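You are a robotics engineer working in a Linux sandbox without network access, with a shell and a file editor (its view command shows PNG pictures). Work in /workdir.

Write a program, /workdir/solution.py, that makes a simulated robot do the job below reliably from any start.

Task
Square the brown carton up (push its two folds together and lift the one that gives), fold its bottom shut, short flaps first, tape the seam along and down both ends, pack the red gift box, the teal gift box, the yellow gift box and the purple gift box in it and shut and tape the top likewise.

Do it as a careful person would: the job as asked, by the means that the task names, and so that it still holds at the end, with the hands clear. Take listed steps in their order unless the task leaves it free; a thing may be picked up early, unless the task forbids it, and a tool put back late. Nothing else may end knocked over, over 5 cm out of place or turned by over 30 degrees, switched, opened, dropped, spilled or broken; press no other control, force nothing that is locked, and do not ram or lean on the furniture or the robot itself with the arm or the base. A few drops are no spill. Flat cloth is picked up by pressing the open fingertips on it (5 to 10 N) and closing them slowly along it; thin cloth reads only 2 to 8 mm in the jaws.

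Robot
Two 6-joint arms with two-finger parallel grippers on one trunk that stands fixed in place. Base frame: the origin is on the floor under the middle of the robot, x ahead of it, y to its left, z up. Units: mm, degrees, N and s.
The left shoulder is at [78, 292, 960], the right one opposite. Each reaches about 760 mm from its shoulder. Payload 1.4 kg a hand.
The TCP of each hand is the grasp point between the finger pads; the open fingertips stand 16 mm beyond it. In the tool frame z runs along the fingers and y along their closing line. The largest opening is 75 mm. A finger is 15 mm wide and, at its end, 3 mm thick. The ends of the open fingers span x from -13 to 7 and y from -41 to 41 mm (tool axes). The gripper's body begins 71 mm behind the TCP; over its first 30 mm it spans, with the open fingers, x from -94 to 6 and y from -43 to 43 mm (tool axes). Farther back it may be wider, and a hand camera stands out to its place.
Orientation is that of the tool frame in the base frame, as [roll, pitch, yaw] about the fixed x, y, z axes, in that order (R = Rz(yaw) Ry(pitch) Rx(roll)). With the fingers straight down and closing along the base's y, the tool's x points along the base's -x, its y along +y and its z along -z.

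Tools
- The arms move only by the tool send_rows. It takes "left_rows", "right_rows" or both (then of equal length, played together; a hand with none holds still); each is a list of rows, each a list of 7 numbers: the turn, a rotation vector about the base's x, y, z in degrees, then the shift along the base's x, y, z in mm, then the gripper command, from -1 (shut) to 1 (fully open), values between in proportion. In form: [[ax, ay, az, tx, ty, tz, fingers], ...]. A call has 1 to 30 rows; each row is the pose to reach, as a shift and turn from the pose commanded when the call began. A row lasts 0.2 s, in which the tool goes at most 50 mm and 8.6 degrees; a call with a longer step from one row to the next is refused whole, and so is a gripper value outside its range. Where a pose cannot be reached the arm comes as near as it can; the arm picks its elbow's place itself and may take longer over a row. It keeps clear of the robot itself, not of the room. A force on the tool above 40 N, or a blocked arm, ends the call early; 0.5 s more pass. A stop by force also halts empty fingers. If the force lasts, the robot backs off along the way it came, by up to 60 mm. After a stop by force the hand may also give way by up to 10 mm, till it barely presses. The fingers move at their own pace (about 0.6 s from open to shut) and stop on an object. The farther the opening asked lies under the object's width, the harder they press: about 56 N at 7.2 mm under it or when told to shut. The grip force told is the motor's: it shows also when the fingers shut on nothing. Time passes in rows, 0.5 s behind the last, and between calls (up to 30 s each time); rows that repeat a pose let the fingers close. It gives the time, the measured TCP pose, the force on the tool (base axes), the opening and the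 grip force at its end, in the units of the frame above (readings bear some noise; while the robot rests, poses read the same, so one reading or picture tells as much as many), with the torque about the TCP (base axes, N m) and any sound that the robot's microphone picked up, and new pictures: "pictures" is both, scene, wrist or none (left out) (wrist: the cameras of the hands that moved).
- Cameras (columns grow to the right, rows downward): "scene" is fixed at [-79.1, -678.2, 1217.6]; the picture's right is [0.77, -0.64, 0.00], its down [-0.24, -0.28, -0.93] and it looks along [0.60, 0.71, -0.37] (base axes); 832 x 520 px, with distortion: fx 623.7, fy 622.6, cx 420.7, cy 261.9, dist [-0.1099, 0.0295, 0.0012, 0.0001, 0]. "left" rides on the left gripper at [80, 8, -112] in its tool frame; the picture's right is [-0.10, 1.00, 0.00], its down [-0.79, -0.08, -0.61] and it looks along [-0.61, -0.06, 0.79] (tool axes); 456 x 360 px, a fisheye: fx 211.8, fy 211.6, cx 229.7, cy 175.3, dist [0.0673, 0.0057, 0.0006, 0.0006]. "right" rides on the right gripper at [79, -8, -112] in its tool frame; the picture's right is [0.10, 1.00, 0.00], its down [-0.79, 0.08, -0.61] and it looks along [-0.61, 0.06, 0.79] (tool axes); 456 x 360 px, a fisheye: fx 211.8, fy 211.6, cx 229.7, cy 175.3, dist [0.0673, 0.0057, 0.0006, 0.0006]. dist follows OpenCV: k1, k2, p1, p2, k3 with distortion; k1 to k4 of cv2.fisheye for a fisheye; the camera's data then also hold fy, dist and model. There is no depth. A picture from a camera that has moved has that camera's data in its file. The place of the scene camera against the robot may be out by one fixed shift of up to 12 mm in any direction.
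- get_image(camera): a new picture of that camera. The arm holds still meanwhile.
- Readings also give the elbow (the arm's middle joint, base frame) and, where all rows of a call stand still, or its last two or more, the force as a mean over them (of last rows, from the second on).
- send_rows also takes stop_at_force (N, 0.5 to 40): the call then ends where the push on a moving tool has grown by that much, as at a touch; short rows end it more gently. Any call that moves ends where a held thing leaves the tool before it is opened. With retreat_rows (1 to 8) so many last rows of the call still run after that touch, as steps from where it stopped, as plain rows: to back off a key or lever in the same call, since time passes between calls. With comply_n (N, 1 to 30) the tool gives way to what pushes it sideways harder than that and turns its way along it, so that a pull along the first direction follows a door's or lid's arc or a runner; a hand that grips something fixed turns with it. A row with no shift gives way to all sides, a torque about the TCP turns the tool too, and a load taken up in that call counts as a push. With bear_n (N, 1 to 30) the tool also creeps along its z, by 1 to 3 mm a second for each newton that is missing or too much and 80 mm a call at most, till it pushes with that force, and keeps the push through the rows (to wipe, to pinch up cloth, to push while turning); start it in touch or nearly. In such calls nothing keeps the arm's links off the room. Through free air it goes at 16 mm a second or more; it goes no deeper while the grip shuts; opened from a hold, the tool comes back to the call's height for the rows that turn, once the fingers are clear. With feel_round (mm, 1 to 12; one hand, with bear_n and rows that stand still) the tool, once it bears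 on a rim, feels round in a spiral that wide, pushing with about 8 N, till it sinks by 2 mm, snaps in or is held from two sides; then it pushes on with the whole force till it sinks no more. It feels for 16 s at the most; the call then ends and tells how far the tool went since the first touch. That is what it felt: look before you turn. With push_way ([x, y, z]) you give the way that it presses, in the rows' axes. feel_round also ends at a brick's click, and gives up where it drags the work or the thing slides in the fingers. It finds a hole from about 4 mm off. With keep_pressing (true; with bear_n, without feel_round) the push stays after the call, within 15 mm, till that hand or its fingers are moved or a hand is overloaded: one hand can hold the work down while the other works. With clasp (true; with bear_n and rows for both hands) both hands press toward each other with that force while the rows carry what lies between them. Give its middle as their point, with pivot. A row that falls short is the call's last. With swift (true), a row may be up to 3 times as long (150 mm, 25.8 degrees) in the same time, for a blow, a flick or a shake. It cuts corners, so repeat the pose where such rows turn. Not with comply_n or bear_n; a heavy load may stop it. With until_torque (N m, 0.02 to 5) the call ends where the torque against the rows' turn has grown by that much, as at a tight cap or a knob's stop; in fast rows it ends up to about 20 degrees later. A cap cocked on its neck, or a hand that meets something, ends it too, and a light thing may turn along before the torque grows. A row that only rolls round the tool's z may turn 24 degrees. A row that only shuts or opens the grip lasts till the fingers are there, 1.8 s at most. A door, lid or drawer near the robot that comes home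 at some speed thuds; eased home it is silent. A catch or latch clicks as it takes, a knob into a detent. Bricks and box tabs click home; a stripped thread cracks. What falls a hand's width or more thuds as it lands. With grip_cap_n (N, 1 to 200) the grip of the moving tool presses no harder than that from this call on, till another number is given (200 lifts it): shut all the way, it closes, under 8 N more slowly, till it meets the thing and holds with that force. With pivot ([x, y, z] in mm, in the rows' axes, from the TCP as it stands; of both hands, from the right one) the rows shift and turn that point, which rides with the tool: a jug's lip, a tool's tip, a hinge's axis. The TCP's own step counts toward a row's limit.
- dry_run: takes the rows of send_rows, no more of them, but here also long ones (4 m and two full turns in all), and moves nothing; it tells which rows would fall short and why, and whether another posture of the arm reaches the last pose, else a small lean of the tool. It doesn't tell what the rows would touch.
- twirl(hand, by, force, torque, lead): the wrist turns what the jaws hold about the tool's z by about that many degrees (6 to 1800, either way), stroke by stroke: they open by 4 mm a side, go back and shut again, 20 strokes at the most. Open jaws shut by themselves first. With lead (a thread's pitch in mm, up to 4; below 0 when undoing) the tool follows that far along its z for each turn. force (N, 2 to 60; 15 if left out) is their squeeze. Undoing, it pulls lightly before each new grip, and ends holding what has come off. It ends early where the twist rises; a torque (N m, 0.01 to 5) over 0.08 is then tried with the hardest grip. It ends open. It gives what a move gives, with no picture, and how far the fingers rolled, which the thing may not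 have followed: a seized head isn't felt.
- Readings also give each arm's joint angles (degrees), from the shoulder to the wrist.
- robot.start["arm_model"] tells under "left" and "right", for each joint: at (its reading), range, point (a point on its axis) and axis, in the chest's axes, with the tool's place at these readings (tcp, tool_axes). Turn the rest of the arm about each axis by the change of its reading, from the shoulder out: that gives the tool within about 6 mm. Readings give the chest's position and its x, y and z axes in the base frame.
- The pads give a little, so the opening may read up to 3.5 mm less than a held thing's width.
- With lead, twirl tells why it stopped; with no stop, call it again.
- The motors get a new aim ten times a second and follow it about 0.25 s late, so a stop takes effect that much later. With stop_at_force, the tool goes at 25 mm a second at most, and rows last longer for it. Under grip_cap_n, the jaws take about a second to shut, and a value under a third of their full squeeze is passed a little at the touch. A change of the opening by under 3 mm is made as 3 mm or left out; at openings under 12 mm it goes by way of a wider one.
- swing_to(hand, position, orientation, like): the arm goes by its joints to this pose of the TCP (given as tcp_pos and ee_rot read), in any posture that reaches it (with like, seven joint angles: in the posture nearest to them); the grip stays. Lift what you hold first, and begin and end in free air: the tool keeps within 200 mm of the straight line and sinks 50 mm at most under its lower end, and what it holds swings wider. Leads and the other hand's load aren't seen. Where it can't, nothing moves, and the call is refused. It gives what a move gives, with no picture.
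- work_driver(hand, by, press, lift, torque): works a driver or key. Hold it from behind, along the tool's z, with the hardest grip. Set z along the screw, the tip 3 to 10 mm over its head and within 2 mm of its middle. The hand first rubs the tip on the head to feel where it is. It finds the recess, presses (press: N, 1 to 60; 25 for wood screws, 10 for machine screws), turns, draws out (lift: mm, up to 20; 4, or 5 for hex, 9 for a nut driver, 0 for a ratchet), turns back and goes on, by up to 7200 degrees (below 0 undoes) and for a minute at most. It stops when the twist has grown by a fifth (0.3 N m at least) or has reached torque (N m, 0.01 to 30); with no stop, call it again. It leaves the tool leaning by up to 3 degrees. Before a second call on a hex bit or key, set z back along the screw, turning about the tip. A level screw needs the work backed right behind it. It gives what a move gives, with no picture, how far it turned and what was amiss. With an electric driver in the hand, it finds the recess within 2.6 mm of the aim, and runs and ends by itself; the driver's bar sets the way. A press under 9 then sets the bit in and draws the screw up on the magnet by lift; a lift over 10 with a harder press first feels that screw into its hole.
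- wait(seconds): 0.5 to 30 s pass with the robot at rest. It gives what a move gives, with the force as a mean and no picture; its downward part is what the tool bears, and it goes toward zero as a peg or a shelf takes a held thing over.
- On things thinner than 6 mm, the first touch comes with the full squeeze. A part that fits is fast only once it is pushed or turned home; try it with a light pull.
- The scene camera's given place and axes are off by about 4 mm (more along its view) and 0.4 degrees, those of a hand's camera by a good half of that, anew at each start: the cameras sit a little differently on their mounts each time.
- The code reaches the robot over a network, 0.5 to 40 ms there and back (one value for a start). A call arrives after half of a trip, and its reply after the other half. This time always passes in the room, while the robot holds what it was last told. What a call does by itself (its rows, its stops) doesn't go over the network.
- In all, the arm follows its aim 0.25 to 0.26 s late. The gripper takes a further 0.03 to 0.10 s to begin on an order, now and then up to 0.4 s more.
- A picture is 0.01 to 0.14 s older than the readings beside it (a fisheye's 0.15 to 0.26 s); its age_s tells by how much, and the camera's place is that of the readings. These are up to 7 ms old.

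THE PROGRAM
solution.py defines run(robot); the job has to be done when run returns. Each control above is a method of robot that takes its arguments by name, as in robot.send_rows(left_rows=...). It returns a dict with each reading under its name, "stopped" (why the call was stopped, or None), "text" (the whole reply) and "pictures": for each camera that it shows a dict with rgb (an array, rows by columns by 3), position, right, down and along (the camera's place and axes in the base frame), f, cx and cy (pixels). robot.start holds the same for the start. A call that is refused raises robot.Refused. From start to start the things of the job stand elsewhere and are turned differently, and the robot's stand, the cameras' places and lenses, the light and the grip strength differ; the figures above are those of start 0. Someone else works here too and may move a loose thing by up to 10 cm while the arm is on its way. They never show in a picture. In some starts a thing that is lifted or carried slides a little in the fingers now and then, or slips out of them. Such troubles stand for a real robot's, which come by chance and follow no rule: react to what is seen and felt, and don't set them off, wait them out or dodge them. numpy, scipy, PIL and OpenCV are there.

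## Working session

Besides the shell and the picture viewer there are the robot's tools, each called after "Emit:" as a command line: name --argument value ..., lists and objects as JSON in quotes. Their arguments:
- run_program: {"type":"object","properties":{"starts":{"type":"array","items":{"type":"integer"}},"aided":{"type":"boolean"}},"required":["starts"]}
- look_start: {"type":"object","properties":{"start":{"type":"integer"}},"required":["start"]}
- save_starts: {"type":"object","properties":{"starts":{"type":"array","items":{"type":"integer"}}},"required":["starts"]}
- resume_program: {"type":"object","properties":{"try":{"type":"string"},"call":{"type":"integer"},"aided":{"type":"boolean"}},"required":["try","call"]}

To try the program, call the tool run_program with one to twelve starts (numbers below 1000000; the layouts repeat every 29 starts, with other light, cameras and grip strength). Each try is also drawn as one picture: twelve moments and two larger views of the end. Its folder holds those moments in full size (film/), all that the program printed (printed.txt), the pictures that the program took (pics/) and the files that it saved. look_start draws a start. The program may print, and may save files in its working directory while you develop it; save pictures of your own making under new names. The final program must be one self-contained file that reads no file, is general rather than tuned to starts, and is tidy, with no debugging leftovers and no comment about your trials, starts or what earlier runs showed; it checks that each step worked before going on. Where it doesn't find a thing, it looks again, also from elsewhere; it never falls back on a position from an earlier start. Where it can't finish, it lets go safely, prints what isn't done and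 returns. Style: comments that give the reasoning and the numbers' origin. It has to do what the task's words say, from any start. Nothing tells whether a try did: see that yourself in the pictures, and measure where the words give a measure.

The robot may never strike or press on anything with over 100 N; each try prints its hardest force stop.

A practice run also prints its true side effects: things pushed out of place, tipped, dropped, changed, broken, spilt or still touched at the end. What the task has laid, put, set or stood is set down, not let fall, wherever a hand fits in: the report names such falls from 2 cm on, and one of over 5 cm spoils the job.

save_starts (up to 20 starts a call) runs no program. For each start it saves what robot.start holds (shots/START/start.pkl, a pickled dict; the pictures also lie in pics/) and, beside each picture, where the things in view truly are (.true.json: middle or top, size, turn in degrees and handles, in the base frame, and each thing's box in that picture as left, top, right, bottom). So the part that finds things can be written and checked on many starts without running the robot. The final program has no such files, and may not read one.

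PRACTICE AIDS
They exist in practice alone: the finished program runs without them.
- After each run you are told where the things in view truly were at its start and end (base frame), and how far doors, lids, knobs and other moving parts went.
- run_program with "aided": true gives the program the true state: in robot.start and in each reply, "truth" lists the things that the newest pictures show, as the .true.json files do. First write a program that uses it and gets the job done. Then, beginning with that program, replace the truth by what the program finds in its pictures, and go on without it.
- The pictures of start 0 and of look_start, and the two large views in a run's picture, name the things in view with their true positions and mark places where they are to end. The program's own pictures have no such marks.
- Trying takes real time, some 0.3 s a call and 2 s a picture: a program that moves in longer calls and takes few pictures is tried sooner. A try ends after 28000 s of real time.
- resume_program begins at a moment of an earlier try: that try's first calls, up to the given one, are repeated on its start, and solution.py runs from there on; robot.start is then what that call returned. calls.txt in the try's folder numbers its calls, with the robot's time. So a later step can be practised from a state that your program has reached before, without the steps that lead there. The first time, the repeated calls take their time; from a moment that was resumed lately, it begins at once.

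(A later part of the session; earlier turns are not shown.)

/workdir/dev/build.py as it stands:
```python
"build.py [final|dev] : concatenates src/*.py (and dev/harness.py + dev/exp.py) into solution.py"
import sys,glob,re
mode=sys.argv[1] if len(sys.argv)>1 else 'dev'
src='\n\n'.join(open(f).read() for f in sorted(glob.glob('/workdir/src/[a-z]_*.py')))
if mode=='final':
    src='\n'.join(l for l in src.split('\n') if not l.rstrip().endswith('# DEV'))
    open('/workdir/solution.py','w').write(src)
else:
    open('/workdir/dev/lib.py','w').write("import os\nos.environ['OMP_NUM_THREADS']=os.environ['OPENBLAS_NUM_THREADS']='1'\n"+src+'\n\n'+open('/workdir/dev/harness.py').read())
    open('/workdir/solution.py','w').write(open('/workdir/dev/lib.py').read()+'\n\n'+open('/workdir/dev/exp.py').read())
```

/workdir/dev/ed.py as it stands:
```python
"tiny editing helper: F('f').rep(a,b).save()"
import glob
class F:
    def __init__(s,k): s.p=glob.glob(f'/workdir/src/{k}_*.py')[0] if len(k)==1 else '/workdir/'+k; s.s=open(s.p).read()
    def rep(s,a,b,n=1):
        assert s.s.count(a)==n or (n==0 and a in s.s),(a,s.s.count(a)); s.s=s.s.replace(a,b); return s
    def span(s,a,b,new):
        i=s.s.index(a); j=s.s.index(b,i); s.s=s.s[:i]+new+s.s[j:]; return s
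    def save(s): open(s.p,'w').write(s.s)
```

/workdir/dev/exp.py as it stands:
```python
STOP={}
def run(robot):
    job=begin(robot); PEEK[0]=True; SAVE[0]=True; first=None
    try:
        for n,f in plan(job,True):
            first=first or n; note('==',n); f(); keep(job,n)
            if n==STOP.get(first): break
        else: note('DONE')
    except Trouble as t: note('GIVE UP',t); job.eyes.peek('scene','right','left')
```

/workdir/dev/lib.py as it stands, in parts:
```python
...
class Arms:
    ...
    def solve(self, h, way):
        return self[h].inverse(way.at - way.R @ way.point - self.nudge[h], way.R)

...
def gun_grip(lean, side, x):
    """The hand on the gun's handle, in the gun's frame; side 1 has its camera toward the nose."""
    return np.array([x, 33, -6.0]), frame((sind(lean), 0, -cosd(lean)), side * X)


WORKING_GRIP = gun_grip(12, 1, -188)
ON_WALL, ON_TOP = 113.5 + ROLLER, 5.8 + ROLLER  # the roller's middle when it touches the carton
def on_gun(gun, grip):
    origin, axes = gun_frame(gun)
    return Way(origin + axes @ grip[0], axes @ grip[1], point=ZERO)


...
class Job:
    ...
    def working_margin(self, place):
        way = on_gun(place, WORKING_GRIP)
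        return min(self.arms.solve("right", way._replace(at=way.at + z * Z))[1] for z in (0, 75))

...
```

```bash
cd /workdir; sed -n 700,980p src/f_steps*
```

```text
        def hold(a, opening, force=ZERO, pitch=None):
            return Way(self.box.point(-50, 0, a), frame(U * cosd(pitch or steepest) - Z * sind(pitch or steepest), -U), opening, force)

        steepest = max([p for p in range(40, 86, 3) if all(arms.solve("left", hold(a, 0, pitch=p))[1] > 9 for a in (0, 75))] + [40])
        note('holder', steepest)  # DEV
        self.travel(pace=26, right=gun(ON_WALL + 40, -20, -3))
        self.approach(left=hold(75, 75))
        self.maybe = [self.box, self.box.but(flaps=(90,) * 4)]
        arms.settle({"left": hold(58, 75), "right": gun(ON_WALL + 18, -40, -3)})
        arms.go({"left": [hold(38, 70, -4 * Z), hold(24, 58, -9 * Z), hold(10, 50, -11 * Z)]}, pace=8, learn=0.5, free={"left": Z})
        pressing = hold(6, 50, -17 * Z)
        arms.go({"left": pressing, "right": gun(ON_WALL, -40, -3, -1 * U)}, pace=6, learn=0.6, free={"left": Z, "right": U})
        self.eyes.peek()  # DEV
        self.tied = True
        arms.listen()
        arms.go({"left": pressing._replace(force=pressing.force + 2.5 * U), "right": gun(ON_WALL, -40, -3, -6.5 * U)}, pace=6, learn=0.6, free={"left": Z, "right": U})
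        arms.go({"right": gun(ON_WALL, -18, -3, 1.5 * Z - 6.5 * U)}, pace=6, learn=0.4, free={"right": U})
        self.eyes.peek()  # DEV
        self.follow(1)
        sounds = [arms.listen()]
        arms.go({"right": [gun(ON_WALL, -2, -3, 1.5 * Z - 6 * U), gun(ON_WALL - 4, ON_TOP + 2, 0, Z - 1.5 * U), gun(ON_WALL - 26, ON_TOP + 3, 0, -U)]}, pace=6)
        arms.go({"right": [gun(ON_WALL - 28, ON_TOP, 0, -U - 7 * Z), gun(70, ON_TOP, 0, -U - 9 * Z)]}, pace=7, learn=0.6, free={"right": Z})
        arms.go({"right": gun(45, ON_TOP, 0, -U - 9 * Z)}, pace=7, learn=0.6, free={"right": Z})
        self.eyes.peek()  # DEV

        # The tape holds the flaps now. The left hand makes way, and presses beside the seam.
        lean = self.far_lean()
        along = [(5, ON_TOP, 12), (-35, ON_TOP, 26), (-65, ON_TOP, 40), (-90, ON_TOP, lean - 4)]
        down = [(-ON_WALL - 10, 0, lean), (-ON_WALL, -48, lean), (-ON_WALL - 8, -48, 28)]
        passing = np.concatenate([arms.body("right", arms.solve("right", gun(*w))[0]) for w in along + down])
        best = merged({u: arms["left"].rank([Stop(self.box.point(u, 58, a), blocks=self.around(), near=[self.box.hull()]) for a in (6, 45)],
                               lambda G: (angle(G[..., 2], -Z) - 40) ** 2 / 300, other=passing, want=22, keep=1200) for u in (-78, -40, 0)})
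        note('press', best.cost[0], best.room[0], best.variant[0], (self.box.axes.T @ best.R[0]).T[[0, 2]].round(2).tolist())  # DEV
        press = lambda a, force=ZERO: Way(self.box.point(best.variant[0], 58, a), best.R[0], 0, force)
        arms.relax("left")
        arms.go({"left": [pressing._replace(at=arms.at("left"), force=ZERO), hold(60, 50)]})
        self.travel(left=press(50))
        arms.go({"left": press(20)}, learn=0.8)
        arms.go({"left": [press(6, -2 * Z), press(6, -15 * Z)]}, pace=9)
        self.eyes.peek()  # DEV
        for w in along:
            arms.go({"right": gun(*w, -U - 7 * Z)}, pace=8, learn=0.6, free={"right": Z}, slack=22)
        return sounds + [arms.listen()]

    def tape_off(self):
        """Roll down the left wall; returns the sounds of that."""
        arms, U, gun, pressing, lean = self.arms, self.box.U, self.gun, self.arms.way["left"], self.far_lean()
        arms.nudge["right"] = arms.nudge["right"] + Z * (arms.way["right"].at - arms.at("right"))[2]  # the roller is known to be on the top
        arms.go({"right": [gun(-105, ON_TOP, lean, -U - 5 * Z), gun(-ON_WALL, ON_TOP - 6, lean, -U - Z), gun(-ON_WALL - 10, -10, lean, -Z)]}, pace=6)
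        self.eyes.peek()  # DEV
        arms.go({"right": gun(-ON_WALL, -12, lean, 2.5 * U - Z)}, pace=6, learn=0.6, free={"right": U})  # higher, it would roll back over the corner
        self.follow(-1)
        arms.listen()
        arms.go({"left": pressing._replace(force=pressing.force - 2.5 * U), "right": gun(-ON_WALL, -14, lean, 6 * U - Z)}, pace=6, learn=0.5, free={"left": Z, "right": U})
        self.eyes.peek()  # DEV
        for a in (-32, -50):
            arms.go({"right": gun(-ON_WALL, a, lean, 6 * U - Z)}, pace=6, learn=0.5, free={"right": U})
            self.eyes.peek()  # DEV
        return [arms.listen()]

    def cut(self):
        """At the foot of the left wall, the gun is raised till its blade cuts the tape."""
        arms, gun, left = self.arms, self.gun, self.arms.way["left"]._replace(force=ZERO)
        for out, a, tilt, push in ((3, -50, 36, 4), (8, -50, 24, 3), (8, -62, 24, 3), (14, -66, 12, 2)):
            arms.go({"right": gun(-ON_WALL - out, a, tilt, push * self.box.U)}, pace=9)
            if "snap" in arms.listen():
                break
        else:
            raise Trouble("the tape isn't cut")
        self.tied = False
        arms.relax()
        arms.go({"left": [left, left._replace(at=left.at + 14 * Z)], "right": [gun(-ON_WALL - 25, -45, 40), gun(-ON_WALL - 40, -30, 45)]})
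        self.box = self.box.but(flaps=(90,) * 4)
        self.travel(pace=26, left=ASIDE["left"], right=gun(ON_WALL, 80, 0))

    def tape(self):
        """Tape that is laid rips off the roll: the seam counts as taped if each stretch was heard, and no spot is seen bare."""
        self.take_gun()
        sounds = self.tape_on() + self.tape_off()
        self.cut()
        self.put_gun()
        self.look()
        note('sounds', [s.count('rip') for s in sounds])  # DEV
        if all("rip" in heard for heard in sounds) and min(self.box.flaps) > 75 and not self.eyes.bare_spots(self.box):
            self.strips += 1

    # -------- turning over

    def clasp(self, state, stages):
        """The shut fingertips clasp the carton by its end walls and take it through the stages.

        state(t) gives the point between the fingertips, the hands' turn, and the carton."""
        arms, first, last = self.arms, stages[0], stages[-1]

        def ranking(h):
            s, stops = SIDE[h], []
            for t, out in ((first, 30), *((t, 3) for t in stages), (last, 30)):
                axle, T, carton = state(t)
                stops.append(Stop(axle + s * carton.U * (113.5 + out), T, self.around() + carton.blocks()))
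            return arms[h].rank(stops, lambda G: (angle(G[..., 2], -s * self.box.U) - 45) ** 2 / 100, want=12)

        chosen, _ = choose_both(**{h: ranking(h) for h in SIDE})

        def ways(t, out=3, push=4.5, up=0):
            axle, T, carton = state(t)
            return {h: Way(axle + s * carton.U * (113.5 + out) + up * Z, T @ chosen[h], 0, -s * carton.U * push) for h, s in SIDE.items()}

        self.approach(**ways(first, 40, 0, 15))
        arms.settle(ways(first, 20, 0))
        arms.go(ways(first, push=1), pace=5, learn=0.5, free={h: self.box.U for h in SIDE})
        arms.go(ways(first), pace=4, dwell=2)
        self.eyes.peek()  # DEV
        for a, b in zip(stages, stages[1:]):
            arms.go(together([ways(t) for t in np.linspace(a, b, 6)[1:]]), pace=9)
            self.eyes.peek()  # DEV
        arms.relax()
        arms.go(together([ways(last, push=0), ways(last, 30, 0)]), pace=8)

    def move_back(self):
        box = self.box

        def state(f):
            spin = yawed(f * (self.berth.yaw - box.yaw))
            carton = box.but(centre=between(box.centre, self.berth.centre, f), U=spin @ box.U)
            return carton.point(0, 0, -30), spin, carton

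        self.moves += 1
        self.clasp(state, (0, 0.5, 1))
        self.box = state(1)[2]

    def tip_over(self):
        """Lay the carton on its far wall, so that its open end faces the robot.

        It is clasped nearer to the robot than its weight: then the weight turns it the same way as
        the hands do. Past `turned` it pivots on its far edge."""
        box, yaw, turned = self.box, -76.0, 55
        ahead = yawed(yaw)[:, 1]
        goal = Carton.lying(*(self.spot(227 + 30, 180, yaw, (455, -150)) + 37 * ahead[:2]), yaw, sealed=True)
        half, tall = 78.5, HALF_HEIGHT[LONG] + FLAP

        def state(t):
            f = ease(t / turned)
            spin = yawed(f * (yaw - box.yaw))
            U = spin @ box.U
            edge = between(box.centre + half * box.N - tall * Z, goal.centre + tall * goal.A - half * Z, f)
            axes = turn(-U * t) @ spin @ box.axes
            centre = edge + axes @ [0, -half, tall] + Z * np.interp(t, (0, 15, turned - 8, turned + 12, 90), (0, 8, 12, 0, -3))
            return centre + axes @ [0, -40, 13], turn(-U * min(t, turned)) @ spin, box.but(centre=centre, U=U, A=axes[:, 2])

        self.maybe = [box, goal, Carton.standing(*goal.centre[:2], yaw, sealed=True)]
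        self.clasp(state, (0, 28, turned, 90))
        self.box = goal

    # -------- packing

    def beside(self, name):
        """Everything but this gift."""
        return ROOM + self.eyes.blocks(name) + self.box.blocks()

    def pick(self, h, name, grip):
        arms, eyes = self.arms, self.eyes
        self.travel(**{h: on_gift(gift_pose(eyes.places[name], 70), grip, 75), OTHER[h]: ASIDE[OTHER[h]]})
        arms.settle({h: on_gift(gift_pose(eyes.close_look(h, name, self.box), 42), grip)})
        gift = eyes.close_look(h, name, self.box)
        arms.settle({h: on_gift(gift_pose(gift), grip)}, pace=12)
        arms.grip({h: on_gift(gift_pose(gift), grip)}, *ON_GIFT)
        arms.held[h] = Held(arms.width(h), np.c_[(GIFT_BALLS[:, :3] - GIFT_GRIP * Z) @ grip, GIFT_BALLS[:, 3]])
        self.carried[h] = name, eyes.places.pop(name), grip
        arms.go({h: [on_gift(gift_pose(gift, up), grip) for up in (12, OVER_GIFTS)]})

    def release(self, h, way, opening):
        """Aimed a little low, the gift is sure to stand when the jaws open."""
        arms = self.arms
        arms.go({h: way._replace(at=way.at - 3 * Z)}, pace=5)
        arms.held[h] = NOTHING
        del self.carried[h]
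        arms.go({h: arms.way[h]._replace(opening=opening)}, dwell=3)

    def set_down(self, h, goal, grip):
        arms, name = self.arms, self.carried[h][0]
        self.travel(pace=30, **{h: on_gift(gift_pose(goal, OVER_GIFTS), grip)})
        arms.go({h: on_gift(gift_pose(goal, 18), grip)}, learn=0.85)
        self.release(h, on_gift(gift_pose(goal), grip), 75)
        self.eyes.places[name] = goal
        arms.go({h: on_gift(gift_pose(goal, 60), grip)})

    def hand_over(self, name, hands, leans):
        """The best way for one of these hands to stand a gift where the right hand can take it at one of the leans.

        Returns (cost, hand, the gift's place, its new place, grip)."""
        arms, eyes, gift, blocks = self.arms, self.eyes, self.eyes.places[name], self.beside(name)
        x, y = (v.ravel() for v in np.meshgrid(np.arange(eyes.edge + 36, 620, 14.0), np.arange(-380, 220, 14.0)))
        feet, board = np.c_[x, y, np.full_like(x, TABLE)], eyes.boards["gift"]
        on_board = np.abs((feet - board.centre) @ board.axes)[:, :2].max(1) < board.half[0] - 30
        feet[on_board, 2] = ON_BOARD
        room = clearance(dots(feet + 5 * Z)[:, None], [b for b in eyes.blocks(name) if b is not board] + [self.box.hull()])
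        feet = feet[(room > 52) & (on_board | (clearance(dots(feet + 5 * Z)[:, None], [board]) > 44))]
        turns = lambda lean: yawed(np.arange(0, 360, 15)) @ DOWN @ about(1, -lean)

        def costs(h, lean):
            """For each foot and each turn of the hand."""
            (q, low), (_, high) = (arms[h].inverse(feet[:, None] + (GIFT_GRIP + up) * Z, turns(lean)) for up in (0, OVER_GIFTS))
            cost = shortfall(np.minimum(low, high), 14) / 4
            near = cost < 40
            cost[near] += shortfall(clearance(arms[h].body(q[near], 75)[:, TIPS:], blocks), 14) / 4
            return cost + 1000 * ~near

        # The gift is square, so the second hand may take it a quarter turn or more from the first.
        then = np.tile(np.min([costs("right", lean) for lean in leans], 0).reshape(-1, 4, 6).min(1), 4) + norm(feet - gift.foot)[:, None] / 100
        options = [(np.inf,)]
        # A gift on its side is taken aslant by one of its ends, and comes upright as the hand leans the other way.
        for h, end in product(hands, (0, 180) if gift.tipped else (0,)):
            start = gift._replace(yaw=gift.yaw + end)
            grips = gift_grips(arms[h], [gift_pose(start, up) for up in (0, OVER_GIFTS)], blocks, leans=ASLANT if gift.tipped else LEANS[::2])
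            for lean, k in zip(*np.unique(grips.variant, return_index=True)):
                if grips.cost[k] < 60:
                    total = grips.cost[k] + costs(h, lean) + then
                    i, j = np.unravel_index(total.argmin(), total.shape)
                    options.append((total[i, j], h, start, Place(feet[i], heading(turns(lean)[j] @ grips.R[k][0])), grips.R[k]))
        best = min(options, key=lambda o: o[0])
        note('transfer', *best[:2], *[g.foot for g in best[3:4]], *[angle(g[:, 2], -Z) for g in best[4:]])  # DEV
        return best

    def pack(self, name):
        """Only the right hand reaches into the carton. A gift that it can't take as it must hold it there is first stood elsewhere."""
        arms, gift, slot = self.arms, self.eyes.places[name], SLOTS[len(self.filled)]
        path = slot_path(self.box, slot)
        packed = [Block(self.box.point(u, n, -54), self.box.axes, GIFT) for u, n, _ in self.filled.values()]
        into = gift_grips(arms["right"], path, self.beside(name) + packed, 66)
        pick = gift_grips(arms["right"], [gift_pose(gift, up) for up in (0, OVER_GIFTS)], self.beside(name))
        total = into.cost[:, None] - into.cost[0] + pick.cost + 1e6 * (gift.tipped + (into.variant[:, None] != pick.variant))
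        i, j = np.unravel_index(total.argmin(), total.shape)
        note('pack', name, into.cost[0], into.variant[0], total[i, j], into.variant[i], into.room[i], pick.room[j])  # DEV
        if total[i, j] > 12:
            cost, *move = self.hand_over(name, SIDE, into.variant[:1])
            if min(cost, total[i, j]) > 35:  # then the left hand brings it just into the right hand's reach
                cost, *move = min((cost, *move), self.hand_over(name, ["left"], (24, 36, 48)), key=lambda o: o[0])
            if min(cost, total[i, j]) > 90:
                raise Trouble(f"the {name} gift box can't be brought to the carton")
            if cost + 12 < total[i, j]:
                h, self.eyes.places[name], goal, grip = move
                self.pick(h, name, grip)
                return self.set_down(h, goal, grip)
        grip = into.R[i]
        self.pick("right", name, pick.R[j])
        ways = [on_gift(pose, grip) for pose in path]
        self.approach(pace=30, right=ways[0])
        arms.settle({"right": ways[0]})
        self.eyes.peek("right")  # DEV
        arms.go({"right": ways[1:3]}, learn=0.85)
        arms.go({"right": ways[3]}, pace=10, learn=0.6)
        self.eyes.peek("right")  # DEV
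        arms.go({"right": ways[4]._replace(at=ways[4].at + 6 * Z)}, pace=10, learn=0.6)
        self.release("right", ways[4], 66)
        self.filled[name] = slot
        arms.go({"right": [ways[3], ways[1]]})
        self.eyes.peek("right")  # DEV
        if not self.eyes.sees_inside("right", name, self.box):
            del self.filled[name]
            self.eyes.places[name] = Place(np.array([*self.box.centre[:2], TABLE]), 0)
            self.eyes.missing.add(name)


def run(robot):
    job, tries = Job(robot), Counter()
    try:
        job.box = job.eyes.survey()
        while steps := job.to_do():
            what, how = steps[0]
            tries[what] += 1
            if tries[what] > TRIES:
                raise Trouble(f"{TRIES} tries to {what} have failed")
            print(what)
            job.attempt(how)
        print("Done.")
    except (Trouble, robot.Refused) as trouble:
        print("Giving up:", trouble)
        if job.box:
            job.give_up()
        print("Not done:", "; ".join(what for what, _ in job.to_do()) if job.box else "the whole job")
```

```bash
cd /workdir; cat src/b_motion*; cat dev/harness.py
```

```text
# ---------------------------------------------------------------- moving the arms

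# Where a hand is to be: its tool point `point` at `at`, turned as R, with the jaws `opening` mm
# apart (None: as they are), pushing with `force`.
Way = namedtuple("Way", "at R opening force point", defaults=(None, ZERO, TIP))
# What a hand holds: its width in the jaws, and, in the tool frame, its balls and its weight's centre.
Held = namedtuple("Held", "width balls centre weight", defaults=(ZERO, 0.0))
NOTHING = Held(0, np.zeros((0, 4)))
ROOM = [Block((700, 0, TABLE - 100), np.eye(3), (1000, 3000, 200)),
        Block((50, 0, 865), np.eye(3), (250, 870, 90)),  # the plate that carries the arms
        Block((400, 530, 1000), np.eye(3), (2000, 200, 2000))]  # the room's left wall
MAX_LAG = (84, 16.5)  # a hand that trails its aim by over 100 mm or 20 degrees counts as blocked


def together(moments):
    """[{hand: way}, ...] -> {hand: [way, ...]}"""
    return {h: [m[h] for m in moments] for h in moments[0]}


class Arms:
    """Moves the hands in true coordinates.

    The joints are springs, so a push is made by aiming each joint beyond its place by torque over
    stiffness. What friction and sag leave over is learnt from the readings as the move goes on."""

    def __init__(self, robot):
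        self.robot, self.reply = robot, robot.start
        self.model = {h: Arm(h, tilt=-1.2) for h in SIDE}
        self.nudge = {h: ZERO for h in SIDE}  # true place minus the model's, from a close look in this posture
        self.opening = {h: self.reply[h + "_opening"] for h in SIDE}
        self.heard = ""
        self.sent, self.way, self.learnt, self.held = {}, {}, {}, dict.fromkeys(SIDE, NOTHING)
        for h in SIDE:
            self.take_stock(h)

    def __getitem__(self, h):
        return self.model[h]

    def reading(self, h):
        R = Rotation.from_euler("xyz", self.reply[h + "_ee_rot"], degrees=True).as_matrix()
        return TOLD[h].inverse(np.array(self.reply[h + "_tcp_pos"]), R)[0]

    def joints(self, h):
        read, way = self.reading(h), self.way[h]
        q = read + self[h].beyond(read, self.torque(h, read, way.point, way.force))
        q[0] -= 0.15 * np.tanh((self.sent[h][0] - read[0]) / 0.2)  # no weight takes up the first joint's play
        return q

    def pose(self, h):
        p, R = self[h].forward(self.joints(h))
        return p + self.nudge[h], R

    def at(self, h):
        p, R = self.pose(h)
        return p + R @ self.way[h].point

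    def width(self, h):
        return self.reply[h + "_opening"]

    def body(self, h, q=None, opening=None):
        return self[h].body(self.joints(h) if q is None else q, self.width(h) if opening is None else opening, [self.held[h].balls])

    def solve(self, h, way):
        return self[h].inverse(way.at - way.R @ way.point - self.nudge[h], way.R)

    def take_stock(self, h):
        self.sent[h], self.learnt[h], self.way[h] = self.reading(h), np.zeros(6), Way(ZERO, DOWN)
        self.way[h] = Way(*self.pose(h), point=ZERO)

    def torque(self, h, q, point, force):
        held = self.held[h]
        return self[h].jacobian(q, point)[:, :3] @ force + self[h].jacobian(q, held.centre)[:, 2] * held.weight

    def push(self, h):
        """The force with which the tool point presses, from the joints' lag, weighted by their friction."""
        q, point = self.joints(h), self.way[h].point
        torque = np.radians(self.sent[h] - self.reading(h)) * STIFFNESS - self.torque(h, q, point, ZERO)
        return np.linalg.lstsq(self[h].jacobian(q, point)[:, :3] / STIFFNESS[:, None], torque / STIFFNESS, rcond=None)[0]

    def command(self, h, way):
        q, margin = self.solve(h, way)
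        if margin < -8:
            raise Trouble(f"a place is out of the {h} hand's reach")
        torque = self.torque(h, q, way.point, way.force)
        lag = np.degrees(torque / STIFFNESS) + self.learnt[h]
        twist = np.radians(lag) @ self[h].jacobian(q, ZERO)
        lag /= max(1, norm(twist[:3]) * 1000 / MAX_LAG[0], np.degrees(norm(twist[3:])) / MAX_LAG[1])
        return np.clip(q - self[h].beyond(q, torque) + lag, LOW + 1, HIGH - 1)

    def take(self, reply):
        self.reply = reply
        self.heard += str(reply.get("heard", ""))
        self.log()  # DEV

    def listen(self):
        """The sounds since this was last asked."""
        heard, self.heard = self.heard, ""
        return heard

    def lost(self, h):
        return self.width(h) < 0.6 * self.held[h].width - 1

    def play(self, tracks, **options):
        """Send {hand: rows of six joint angles and the opening}."""
        for first in range(0, max(map(len, tracks.values())), 30):
            rows = {}
            for h, track in tracks.items():
                part = track[first:first + 30]
                (p0, R0), (p, R) = TOLD[h].forward(self.sent[h]), TOLD[h].forward(part[:, :6])
                rows[h + "_rows"] = np.c_[rotvec(R @ R0.T), p - p0, np.clip(part[:, 6] / 37.5 - 1, -1, 1)].tolist()
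                self.sent[h], self.opening[h] = part[-1, :6], part[-1, 6]
            self.take(self.robot.send_rows(**rows, pictures="none", **options))
            reason = self.reply["stopped"] or next((key for key in self.reply if "out of reach" in key), None)
            if reason:
                note('CUT', reason, self.reply.get(reason))  # DEV
                self.regain()
                raise Trouble(f"a move was cut short: {reason}")
            if any(map(self.lost, SIDE)):
                raise Trouble("a thing has slipped out of the fingers")

    def regain(self):
        """Rows count from the robot's own aim, which a stop changes; swing_to sets it to a known one."""
        for h in SIDE:
            self.take_stock(h)
        for h in SIDE:
            p, R = TOLD[h].forward(self.sent[h])
            try:
                self.take(self.robot.swing_to(hand=h, position=p.tolist(), like=np.insert(self.sent[h], 2, 0).tolist(),
                                              orientation=Rotation.from_matrix(R).as_euler("xyz", degrees=True).tolist()))
            except self.robot.Refused:
                continue

    def rows_between(self, h, a, b, pace):
        (p0, R0), (p1, R1) = TOLD[h].forward(a), TOLD[h].forward(b)
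        return int(max(norm(p1 - p0) / pace, norm(rotvec(R1 @ R0.T)) / min(pace / 2, 6.5), np.abs(b - a).max() / 9)) + 1

    def go(self, paths, pace=15, learn=0.0, free=None, slack=14, dwell=1, **options):
        """Straight moves through {hand: way or list of ways}, `pace` mm a row.

        Afterwards the share `learn` of the miss is added to later aims, except along free[hand],
        the direction in which the thing touched sets the place. Friction alone leaves some 5 mm:
        a miss of over `slack` means that something is in the way."""
        paths = {h: [w] if isinstance(w, Way) else w for h, w in paths.items()}
        tracks = {h: [] for h in paths}
        last = {h: self.sent[h] for h in paths}
        for goals in zip(*paths.values()):
            goals = dict(zip(paths, goals))
            count = max(self.rows_between(h, last[h], self.command(h, w), pace) for h, w in goals.items())
            for h, b in goals.items():
                a = self.way[h]
                a = a._replace(at=a.at + a.R @ (b.point - a.point), point=b.point)
                jump, spin = last[h] - self.command(h, a), rotvec(b.R @ a.R.T)
                if b.opening is not None:
                    self.opening[h] = b.opening
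                for f in np.arange(1, count + 1) / count:
                    way = b._replace(at=a.at + f * (b.at - a.at), R=turn(f * spin) @ a.R, force=a.force + f * (b.force - a.force))
                    last[h] = self.command(h, way) + (1 - f) * jump
                    tracks[h].append([*last[h], self.opening[h]])
                self.way[h] = b
        self.play({h: np.array(t + t[-1:] * dwell) for h, t in tracks.items()}, **options)
        for h in paths if learn else ():
            way, normal = self.way[h], (free or {}).get(h, ZERO)
            miss = way.at - self.at(h)
            miss = miss - normal * (miss @ normal)
            ahead = unit(way.force + 1e-9) * min(0, miss @ unit(way.force + 1e-9)) * way.force.any()  # what is pushed gave way early
            if norm(miss - ahead) > slack:
                raise Trouble(f"something is in the {h} hand's way")
            miss = np.r_[miss / 1000, np.radians(rotvec(way.R @ self.pose(h)[1].T))]
            step = np.linalg.solve(self[h].jacobian(self.joints(h), way.point).T, miss)
            self.learnt[h] = np.clip(self.learnt[h] + learn * np.degrees(step), -9, 9)

    def settle(self, paths, within=2.0, **options):
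        """Go, and correct until the hands are where they should be."""
        for _ in range(3):
            self.go(paths, learn=0.85, **options)
            paths = {h: self.way[h] for h in paths}
            if max(norm(w.at - self.at(h)) for h, w in paths.items()) < within:
                break

    def grip(self, ways, widths, force):
        """Shut the jaws, and make sure that what they have is as thick as it should be."""
        self.go({h: w._replace(opening=0) for h, w in ways.items()}, dwell=6, grip_cap_n=force)
        note('grip', [self.width(h) for h in ways])  # DEV
        if not all(widths[0] < self.width(h) < widths[1] for h in ways):
            raise Trouble("a grip has missed")

    def back_off(self, h, blocks):
        """Draw a hand away from what it touches, by the way that leaves it the most room."""
        way = self.way[h]

        def room(goal):
            q, margins = zip(*(self.solve(h, way._replace(at=between(way.at, goal, f))) for f in (0.3, 0.6, 1)))
            return clearance(self.body(h, np.array(q)), blocks).sum() - 10 * shortfall(min(margins), 2)

        goals = [way.at + d * unit(between(Z, -way.R[:, 2], f) + 1e-6) for d in (10, 30, 55) for f in (0, 0.5, 1)]
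        self.go({h: way._replace(at=max(goals, key=room))}, pace=10)

    def relax(self, *hands):
        for h in hands or SIDE:
            self.learnt[h] = np.zeros(6)

    def wait(self, seconds):
        self.take(self.robot.wait(seconds=seconds))

    def route(self, h, a, b, opening, blocks, other):
        """A path in joint space by two random via points: (cost, least room, its joints)."""
        rng, f = np.random.default_rng(0), np.linspace(0, 1, 9)[1:, None]

        def judge(vias):
            knots = np.concatenate([np.broadcast_to(a, vias[:, :1].shape), vias, np.broadcast_to(b, vias[:, :1].shape)], 1)
            q = (knots[:, :-1, None] + f * np.diff(knots, axis=1)[:, :, None]).reshape(len(vias), -1, 6)
            balls = self.body(h, q, opening)
            room = np.minimum(clearance(balls, blocks), gap(balls, other) - 10)
            stride = np.abs(np.diff(knots, axis=1) * [1, 1, 1, 0.6, 0.6, 0.5]).max(-1)
            cost = ((shortfall(room, 30) / 60 + shortfall(room, 8) + 1) * np.repeat(stride + 3, 8, 1)).sum(1)
            k = cost.argmin()
            return cost[k], room[k].min(), vias[k], knots[k], room[k]

        straight = a + np.outer([1 / 3, 2 / 3], b - a)
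        raised = [np.array([a, b]) + [0, -lift, 0, 0, 0, 0] for lift in (6, 12, 20, 30)]
        best = judge(straight[None])
        if best[1] < 25:
            best = judge(np.clip([straight, *raised], LOW + 4, HIGH - 4))
            for spread in (16, 12, 8, 6, 4, 25, 12, 6):
                if spread == 25 and best[1] > 8:
                    break
                noise = rng.normal(0, spread, (40, 2, 6)) * (np.arange(40) > 0)[:, None, None]
                best = judge(np.clip(best[2] + noise, LOW + 4, HIGH - 4))
        return best[0], best[1] - min(max(best[4][-1], 0), self.room(h, a, opening, blocks, other), 6), best[3]

    def room(self, h, q, opening, blocks, other):
        balls = self.body(h, q, opening)
        return min(clearance(balls, blocks), gap(balls, other) - 10)

    def travel(self, goals, blocks, pace=42):
        """Free moves to {hand: way} that keep clear of the blocks and of the other arm."""
        self.relax(*goals)
        self.nudge.update(dict.fromkeys(goals, ZERO))
        start = {h: self.joints(h) for h in SIDE}
        end = {h: np.clip(self.solve(h, w)[0], LOW + 2, HIGH - 2) for h, w in goals.items()}
        wide = {h: self.width(h) if w.opening is None else w.opening for h, w in goals.items()}
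        plans = []
        for order in {tuple(goals), tuple(goals)[::-1]} if len(goals) > 1 else [tuple(goals)]:
            now, plan = dict(start), {}
            for h in order:
                plan[h] = self.route(h, start[h], end[h], wide[h], blocks, self.body(OTHER[h], now[OTHER[h]]))
                now[h] = end[h]
            plans.append(plan)
        plan = min(plans, key=lambda p: (sum(r[0] for r in p.values()), tuple(p)))
        note('travel', {h: (round(r[0]), round(r[1])) for h, r in plan.items()})  # DEV
        if min(r[1] for r in plan.values()) < -4:
            raise Trouble("no free way for the hands")
        tracks = {}
        for h, (_, _, knots) in plan.items():
            self.way[h] = goals[h]
            knots = [self.sent[h]] + [self.command(h, Way(*self[h].forward(q), point=ZERO)) for q in (*knots[1:3], end[h])]
            legs = [np.linspace(a, b, self.rows_along(h, a, b, pace) + 1)[1:] for a, b in zip(knots, knots[1:])]
            opening = self.opening[h] if goals[h].opening is None else goals[h].opening
            tracks[h] = np.vstack(knots[:1] * (3 if opening < self.opening[h] - 5 else 0) + legs + [knots[-1]])  # jaws shut before they set off
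            tracks[h] = np.c_[tracks[h], np.full(len(tracks[h]), opening)]
        if len(tracks) == 2:  # both at once where that keeps them apart too
            count = max(map(len, tracks.values()))
            both = {h: t[np.minimum(np.arange(count), len(t) - 1)] for h, t in tracks.items()}
            apart = gap(*(self.body(h, t[:, :6] + self[h].offset.value, wide[h]) for h, t in both.items()))
            if apart.min() > min(40, apart[0] - 1, apart[-1] - 1):
                return self.play(both)
        for h, track in tracks.items():
            self.play({h: track})

    def rows_along(self, h, a, b, pace):
        p, R = TOLD[h].forward(np.linspace(a, b, 9))
        spin = norm(rotvec(R[1:] @ np.swapaxes(R[:-1], 1, 2))).max()
        return int(8 * max(norm(np.diff(p, axis=0)).max() / pace, spin / min(pace / 4, 8))) + 1
# ================================================================ DEV HARNESS
import pickle,sys
np.set_printoptions(precision=1,suppress=True,linewidth=220)
_out=None; CALL=[0]; JOB=[None]
I=lambda v:'('+','.join(str(int(round(x))) for x in v)+')'
def _f(a):
    if isinstance(a,(float,np.floating)): return f'{a:.1f}'
    if isinstance(a,(tuple,list)) and not hasattr(a,'_fields'): return '['+' '.join(x if isinstance(x,str) else f'{x:.2f}'.rstrip('0').rstrip('.') if isinstance(x,float) else _f(x) for x in a)+']'
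    return str(a)
def note(*a):
    global _out
    if _out is None: _out=open('say.txt','w')
    print(*map(_f,a),file=_out,flush=True)
TRUTH={}; LAST=[]
def _truth(r):
    for t in r.get('truth',[]): TRUTH[t['name']]=dict(t,call=CALL[0])
def lagtxt(s,h):
    (p,R),(q,S)=TOLD[h].forward(s.sent[h]),TOLD[h].forward(s.reading(h)); a=norm(rotvec(R@S.T))
    return f' L{norm(p-q):.0f}/{a:.0f}' if a>11 or norm(p-q)>60 else ''
def _log(s):
    CALL[0]+=1; r=s.reply; b=JOB[0].box if JOB[0] else None; _truth(r)
    if not hasattr(s,'_last'): s._last={}
    out=[]
    for h in SIDE:
        w=s.way[h]
        if s._last.get(h) is w and norm(s._last[h+'p']-s.at(h))<2: continue
        s._last[h]=w; s._last[h+'p']=s.at(h); L=(lambda v:v@b.axes) if b else (lambda v:v)
        out.append(f"{h[0]}{I(b.local(s.at(h)) if b else s.at(h))} e{I(L(s.at(h)-w.at))} F{I(L(s.push(h)))} o{s.width(h):.0f}"+lagtxt(s,h))
    note(CALL[0],f"{r['clock']:.0f}s",*out,r['stopped'] or '',r.get('heard',''))
Arms.log=_log
def state(r):
    T={t['name']:t for t in r.get('truth',[])}; out=[]
    for n,t in T.items():
        if 'now' in t and (abs(t['now'])>1.5) and not any(k in n for k in('back wall','left wall')): out.append(''.join(w[0] for w in n.split()[2:]).upper()+f"={t['now']:.0f}")
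    if 'brown carton left wall' in T and 'brown carton right wall' in T:
        a,b=[np.array(T[f'brown carton {s} wall']['centre']) for s in('left','right')]; out.append(I((a+b)/2)+f'y{heading(b-a):.0f}')
    if 'brown carton' in T: out.append(f"t{T['brown carton']['tilt']}")
    b=JOB[0].box if JOB[0] else None
    for n,t in T.items():
        if 'gift box' in n and b is not None and abs(b.local(np.array(t['centre']))[:2]/[115,80]).max()<1: out.append(n[0]+I(b.local(np.array(t['centre'])))+f"{wrap(t['yaw']-b.yaw,90):.0f}/{t['tilt']:.0f}")
    note('     ',*sorted(out))
class Spy:
    "counts calls and notes the truth"
    def __init__(s,r): s.r=r; s.start=r.start; s.Refused=r.Refused; _truth(r.start)
    def __getattr__(s,k): return getattr(s.r,k)
    def get_image(s,camera): r=s.r.get_image(camera=camera); CALL[0]+=1; _truth(r); s.last=r; return r
PEEK=[False]
def _peek(s,*cams):
    if FAKE or not PEEK[0]: return
    for c in cams or ('scene',): r=s.robot.get_image(camera=c)
    state(r)
Eyes.peek=_peek
def taken(e,name,picture,joints):
    if FAKE or not SAVE[0]: return
    pickle.dump((name,picture,joints,np.vstack([e.arms.body(h) for h in SIDE])+[0,0,0,3],dict(TRUTH),enc(JOB[0].box),enc({k:v for k,v in e.__dict__.items() if k not in('robot','arms','cameras','views')})),open(f'take{CALL[0]}.pkl','wb'))
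SAVE=[True]
def seen(e,best,views):
    b=best[1]; draw(f'look{CALL[0]}.png',3,1.2,things=[e.carton_thing(b,(0,)*8)] if b else None); T={n[13:]:t for n,t in TRUTH.items() if n.startswith('brown carton') and t['call']>CALL[0]-3}
    note('LOOK',round(100*best[0]),b and np.array(b.pose()),b and ('up' if b.upright else 'lying'))
    if b and 'left wall' in T and 'right wall' in T:
        p,q=[np.array(T[f'{k} wall']['centre']) for k in('left','right')]; note('   err',b.centre-(p+q)/2,wrap(b.yaw-heading(q-p),180),'corner',T['right wall']['now'],*[''.join(w[0] for w in n.split()).upper()+f"={t['now']:.0f}" for n,t in T.items() if 'flap' in n and abs(t['now'])>1.5])
def enc(v):
    if isinstance(v,Arm): return ('@arm',v.hand)
    if hasattr(v,'_fields'): return ('@',type(v).__name__,[enc(x) for x in v])
    if type(v) is tuple: return ('@t',[enc(x) for x in v])
    if isinstance(v,dict): return {k:enc(x) for k,x in v.items()}
    if isinstance(v,list): return [enc(x) for x in v]
    if type(v).__module__==enc.__module__ and hasattr(v,'__dict__'): return ('@',type(v).__name__,enc(v.__dict__))
    return v
def dec(v,arms=None):
    if isinstance(v,tuple) and v and isinstance(v[0],str) and v[0]=='@t': return tuple(dec(x,arms) for x in v[1])
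    if isinstance(v,tuple) and v and isinstance(v[0],str) and v[0]=='@arm': return arms[v[1]]
    if isinstance(v,tuple) and v and isinstance(v[0],str) and v[0]=='@':
        c=globals()[v[1]]
        if isinstance(v[2],list): return c(*[dec(x,arms) for x in v[2]])
        o=c.__new__(c); o.__dict__.update(dec(v[2],arms))
        if c is Block: o.__init__(o.centre,o.axes,2*o.half)
        return o
    if isinstance(v,dict): return {k:dec(x,arms) for k,x in v.items()}
    if isinstance(v,list): return [dec(x,arms) for x in v]
    return v
def _key(r): return np.array([r['clock'],*r['right_tcp_pos'],*r['left_tcp_pos']])
def keep(job,tag=''):
    if FAKE: return
    job.arms.wait(.5); note('=== KEPT',tag,'at call',CALL[0])
    a={k:v for k,v in job.arms.__dict__.items() if k not in('robot','reply','_last','model')}; e={k:v for k,v in job.eyes.__dict__.items() if k not in('robot','arms','views')}
    j={k:v for k,v in job.__dict__.items() if k not in('arms','eyes')}; m={h:(job.arms[h].offset.value,job.arms[h].mounting.value) for h in SIDE}
    for f in ('/workdir/dev/st/'+'_'.join(map(str,_key(job.arms.reply))),'state.pkl'): pickle.dump((enc(a),enc(e),enc(j),CALL[0],TRUTH,m),open(f,'wb'))
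def load_state(job,f):
    a,e,j,CALL[0],T,m=pickle.load(open(f,'rb')); job.arms.__dict__.update(dec(a)); job.eyes.__dict__.update(dec(e,job.arms)); job.__dict__.update(dec(j)); TRUTH.update(T); JOB[0]=job
    for h in SIDE: job.arms[h].offset.value[:],job.arms[h].mounting.value[:]=m[h]
def begin(robot):
    "a Job, at the start or at a kept moment"
    spy=Spy(robot)
    if robot.start['clock']<1: JOB[0]=Job(spy); return JOB[0]
    spy.start=dict(robot.start,pictures=pickle.load(open('/workdir/shots/0/start.pkl','rb'))['pictures']); job=Job(spy)
    me=_key(job.arms.reply); d,f=min((abs(np.array(f.split('_'),float)-me).max(),f) for f in os.listdir('/workdir/dev/st'))
    assert d<2,'no state'
    load_state(job,'/workdir/dev/st/'+f); return job
FAKE=False
def why(arm,stops,R,point,opening,cost):
    note('why',arm.hand,float(cost),R.T[[0,2]].round(2).tolist())
    for k,s in enumerate(stops):
        q,m=arm.inverse(s.at-s.turn@R@point,s.turn@R); b=arm.body(q,opening); c=[clearance(b[TIPS:],[x]) for x in s.blocks]+[60]
        note('  ',k,I(s.at),I(q),f'm{m:.0f}',f'c{min(c):.0f}@{np.argmin(c)}',f'n{clearance(b[FINGERS:],s.near):.0f}')
WHY=[False]

def draw(name='/workdir/dev/z.png',cols=4,k=1,V=None,things=None):
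    if FAKE: return
    V,things,edges=V or LAST[0],things or LAST[1],LAST[2]; ims=[]
    for v in V:
        im=cv2.resize(np.clip(v.image*165*(.6+.4*v.usable[...,None]),0,255).astype(np.uint8),None,fx=k,fy=k,interpolation=cv2.INTER_CUBIC)
        for t in things:
            b=t.blocks(); i,l,_,_=outline(v,b,[x for u in things if u is not t for x in u.blocks()])
            if len(i):
                for u in v.project(placed(b,i,l)): cv2.circle(im,tuple(((u+.5)*k-.5).round().astype(int)),1,(255,0,255),-1)
        for e in edges:
            if e.view is v:
                for u in e.found: cv2.circle(im,tuple(((u+.5)*k-.5).round().astype(int)),1,(0,255,0),-1)
        ims.append(cv2.resize(im,(int(456*k),int(360*k)),interpolation=cv2.INTER_AREA))
    while len(ims)%cols: ims.append(ims[0]*0)
    cv2.imwrite(name.replace('.png','.jpg') if name[0]!='/' else name,np.vstack([np.hstack(ims[j:j+cols]) for j in range(0,len(ims),cols)])[...,::-1])
def top_view(V,z=TABLE,s=2.,what=None):
    x,y=np.meshgrid(np.arange(950,200,-s),np.arange(480,-800,-s),indexing='ij'); P=np.stack([x,y,0*x+z],-1); A=[]
    for v in V:
        uv=v.project(P); im=sample(v.image if what is None else v.colour(what),uv).reshape(x.shape+(-1,)); im[sample(v.usable,uv)<.5]=np.nan; A.append(im)
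    return np.nan_to_num(np.nanmedian(A,0))

def flat_truth(T):
    C={n[13:]:np.array(t['centre'],float) for n,t in T.items() if n.startswith('brown carton ') and 'centre' in t and 'inside' not in n}
    f=Carton.lying(0,0,0,FLAT).panels(); key={'left':(SHORT,-1),'right':(SHORT,1),'back':(LONG,1),'front':(LONG,-1)}
    A=[];B=[]
    for n,c in C.items():
        w=n.split(); A.append(f[(0 if w[1]=='wall' else 1 if w[1]=='bottom' else -1,*key[w[0]])].centre); B.append(c)
    A,B=np.array(A),np.array(B); return least_squares(lambda p:((A@yawed(p[2]).T+[p[0],p[1],0])-B)[:,:2].ravel(),[450,-100,-80]).x
def report(eyes,views,flat,things):
    for h in SIDE: note(h,eyes.arms[h].offset.value,eyes.arms[h].mounting.value,eyes.cameras[h].error.value)
    note('scene',eyes.cameras['scene'].error.value,'edge',eyes.edge,'strays',[int(norm(v.stray.value*[7,7,7,1,1,1])) for v in views])
    note('fits',int(100*flat.fit),{n:int(100*t.fit) for n,t in things.items()},'card',things['card'].pose.value)
    if 'brown carton' in TRUTH:
        out=['flat',flat.pose.value-flat_truth(TRUTH)]
        for n,t in things.items():
            T=TRUTH.get({'gun':'red tape gun','gift':'gift board','tape':'tape board'}.get(n,n+' gift box'))
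            if T: p=T['centre']+(n=='gun')*yawed(T['yaw'])@[36.5,7.5,0]; out+=[n,np.r_[t.pose.value[:2]-p[:2],wrap(t.pose.value[2]-T['yaw'],90)]]
        note(*out)


SHORTS={'open the':'open','stand it on its end':'stand','square':'square','move it':'back',"fold the bottom's s":'short',"fold the bottom's l":'long','tape the b':'tape','tip':'tip','stand it on its b':'up',
 'pack the r':'pack0','pack the t':'pack1','pack the y':'pack2','pack the p':'pack3',"fold the top's s":'top',"fold the top's l":'toplong','tape the t':'tape2','put the':'home'}
def plan(job,catch=False):
    def survey(): job.box=job.eyes.survey()
    if job.box is None: yield 'survey',survey
    tries=Counter()
    while steps:=job.to_do():
        what,how=steps[0]; n=next(v for k,v in SHORTS.items() if what.startswith(k)); 
        if n=='open' and job.box.corner>4.5: n='open2'
        tries[n]+=1
        def f():
            if tries[n]>(5 if catch else 3): raise Trouble('too many tries')
            if catch: return job.attempt(how)
            job.maybe=[]; how(); job.look()
        yield n,f
```

```bash
cd /workdir/dev; python3 - <<'E'
from ed import F
F('f').rep("""        grip = max([gun_grip(lean, -1, -226) for lean in (0, 8, 16, 24)],
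                   key=lambda g: min(14, *(arms.solve("right", on_gun(p, g))[1] for p in path(self.eyes.places["gun"]))))
""","""        grip = max([gun_grip(lean, -1, -226) for lean in range(0, 33, 8)],
                   key=lambda grip: min(12, *(self.gun_margin(p, grip) for p in path(self.eyes.places["gun"]))))
""").rep("""    def working_margin(self, place):
        way = on_gun(place, WORKING_GRIP)
""","""    def gun_margin(self, place, grip=WORKING_GRIP):
        \"\"\"How far from its limits the arm is, on the gun and over it.\"\"\"
        way = on_gun(place, grip)
""").rep("self.working_margin(o[1])","self.gun_margin(o[1])").rep("self.working_margin(self.eyes","self.gun_margin(self.eyes").rep("""        down = [(-ON_WALL - 10, 0, lean), (-ON_WALL, -48, lean), (-ON_WALL - 8, -48, 28)]
""","""        down = [(-ON_WALL - 10, 0, lean), (-ON_WALL, -48, lean), (-ON_WALL - 8, -48, 28), (-ON_WALL - 25, -45, 40), (-ON_WALL - 40, -30, 45)]
""").save()
E
cd ..; python3 dev/build.py; cat dev/all.py; time python3 dev/all.py 11,4,7,0,22
```

```text
"all.py layouts [v]: offline run of the whole plan"
import sys; sys.path.insert(0,'/workdir/dev')
from fake import *
def one(i,seed=0,verbose=False):
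    job,r=make(i,seed,verbose=verbose); out=[]; t0=time.process_time()
    for name,f in plan(job):
        r.low={}
        if verbose: print('==',name)
        try: f()
        except Trouble as t: out.append(f'**{name}: {t}'); break
        bad={k:v for k,v in r.low.items() if v<{'m':2,'c':-99,'o':0,'b':0,'g':10}[k[0]] and not(k[0]=='b' and name in('short','long','top')) and not(name[:3] in('tap','pac','hom') and k[2:] in('0','3','4') and v>-14)}
        if verbose: print('   ',r.low,round(r.t))
        if bad: out.append(name+':'+','.join(f'{k}{v}' for k,v in bad.items()))
    return f'{i} [{r.t:.0f}s cpu{time.process_time()-t0:.0f}] '+' '.join(out)
if __name__=='__main__':
    a=sys.argv[1]; L=range(29) if a=='all' else eval('['+a+']'); seed=int(os.environ.get('SEED',0))
    if len(sys.argv)>2: print(one(L[0],seed,True))
    else:
        from multiprocessing import Pool; from functools import partial
        with Pool(int(os.environ.get('N',2))) as p:
            for s in p.imap(partial(one,seed=seed),L): print(s,flush=True)
11 [895s cpu42] survey:mr1 open:mr1 open2:mr1 stand:mr1 square:mr1 short:mr1 long:mr1 tape:mr1 tip:mr1 up:mr1 pack0:mr1 pack0:mr1 pack1:mr1 pack1:mr1 pack1:mr1 pack2:mr1 pack2:mr1 pack3:mr1 pack3:mr1 top:mr1 tape2:mr1 home:mr1
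4 [855s cpu40] tape:gap1
7 [856s cpu45] tape:gap4
0 [849s cpu42] open2:gap9
22 [872s cpu44] pack1:br-5
real	2m13.827s
user	3m2.935s
sys	0m31.482s
```

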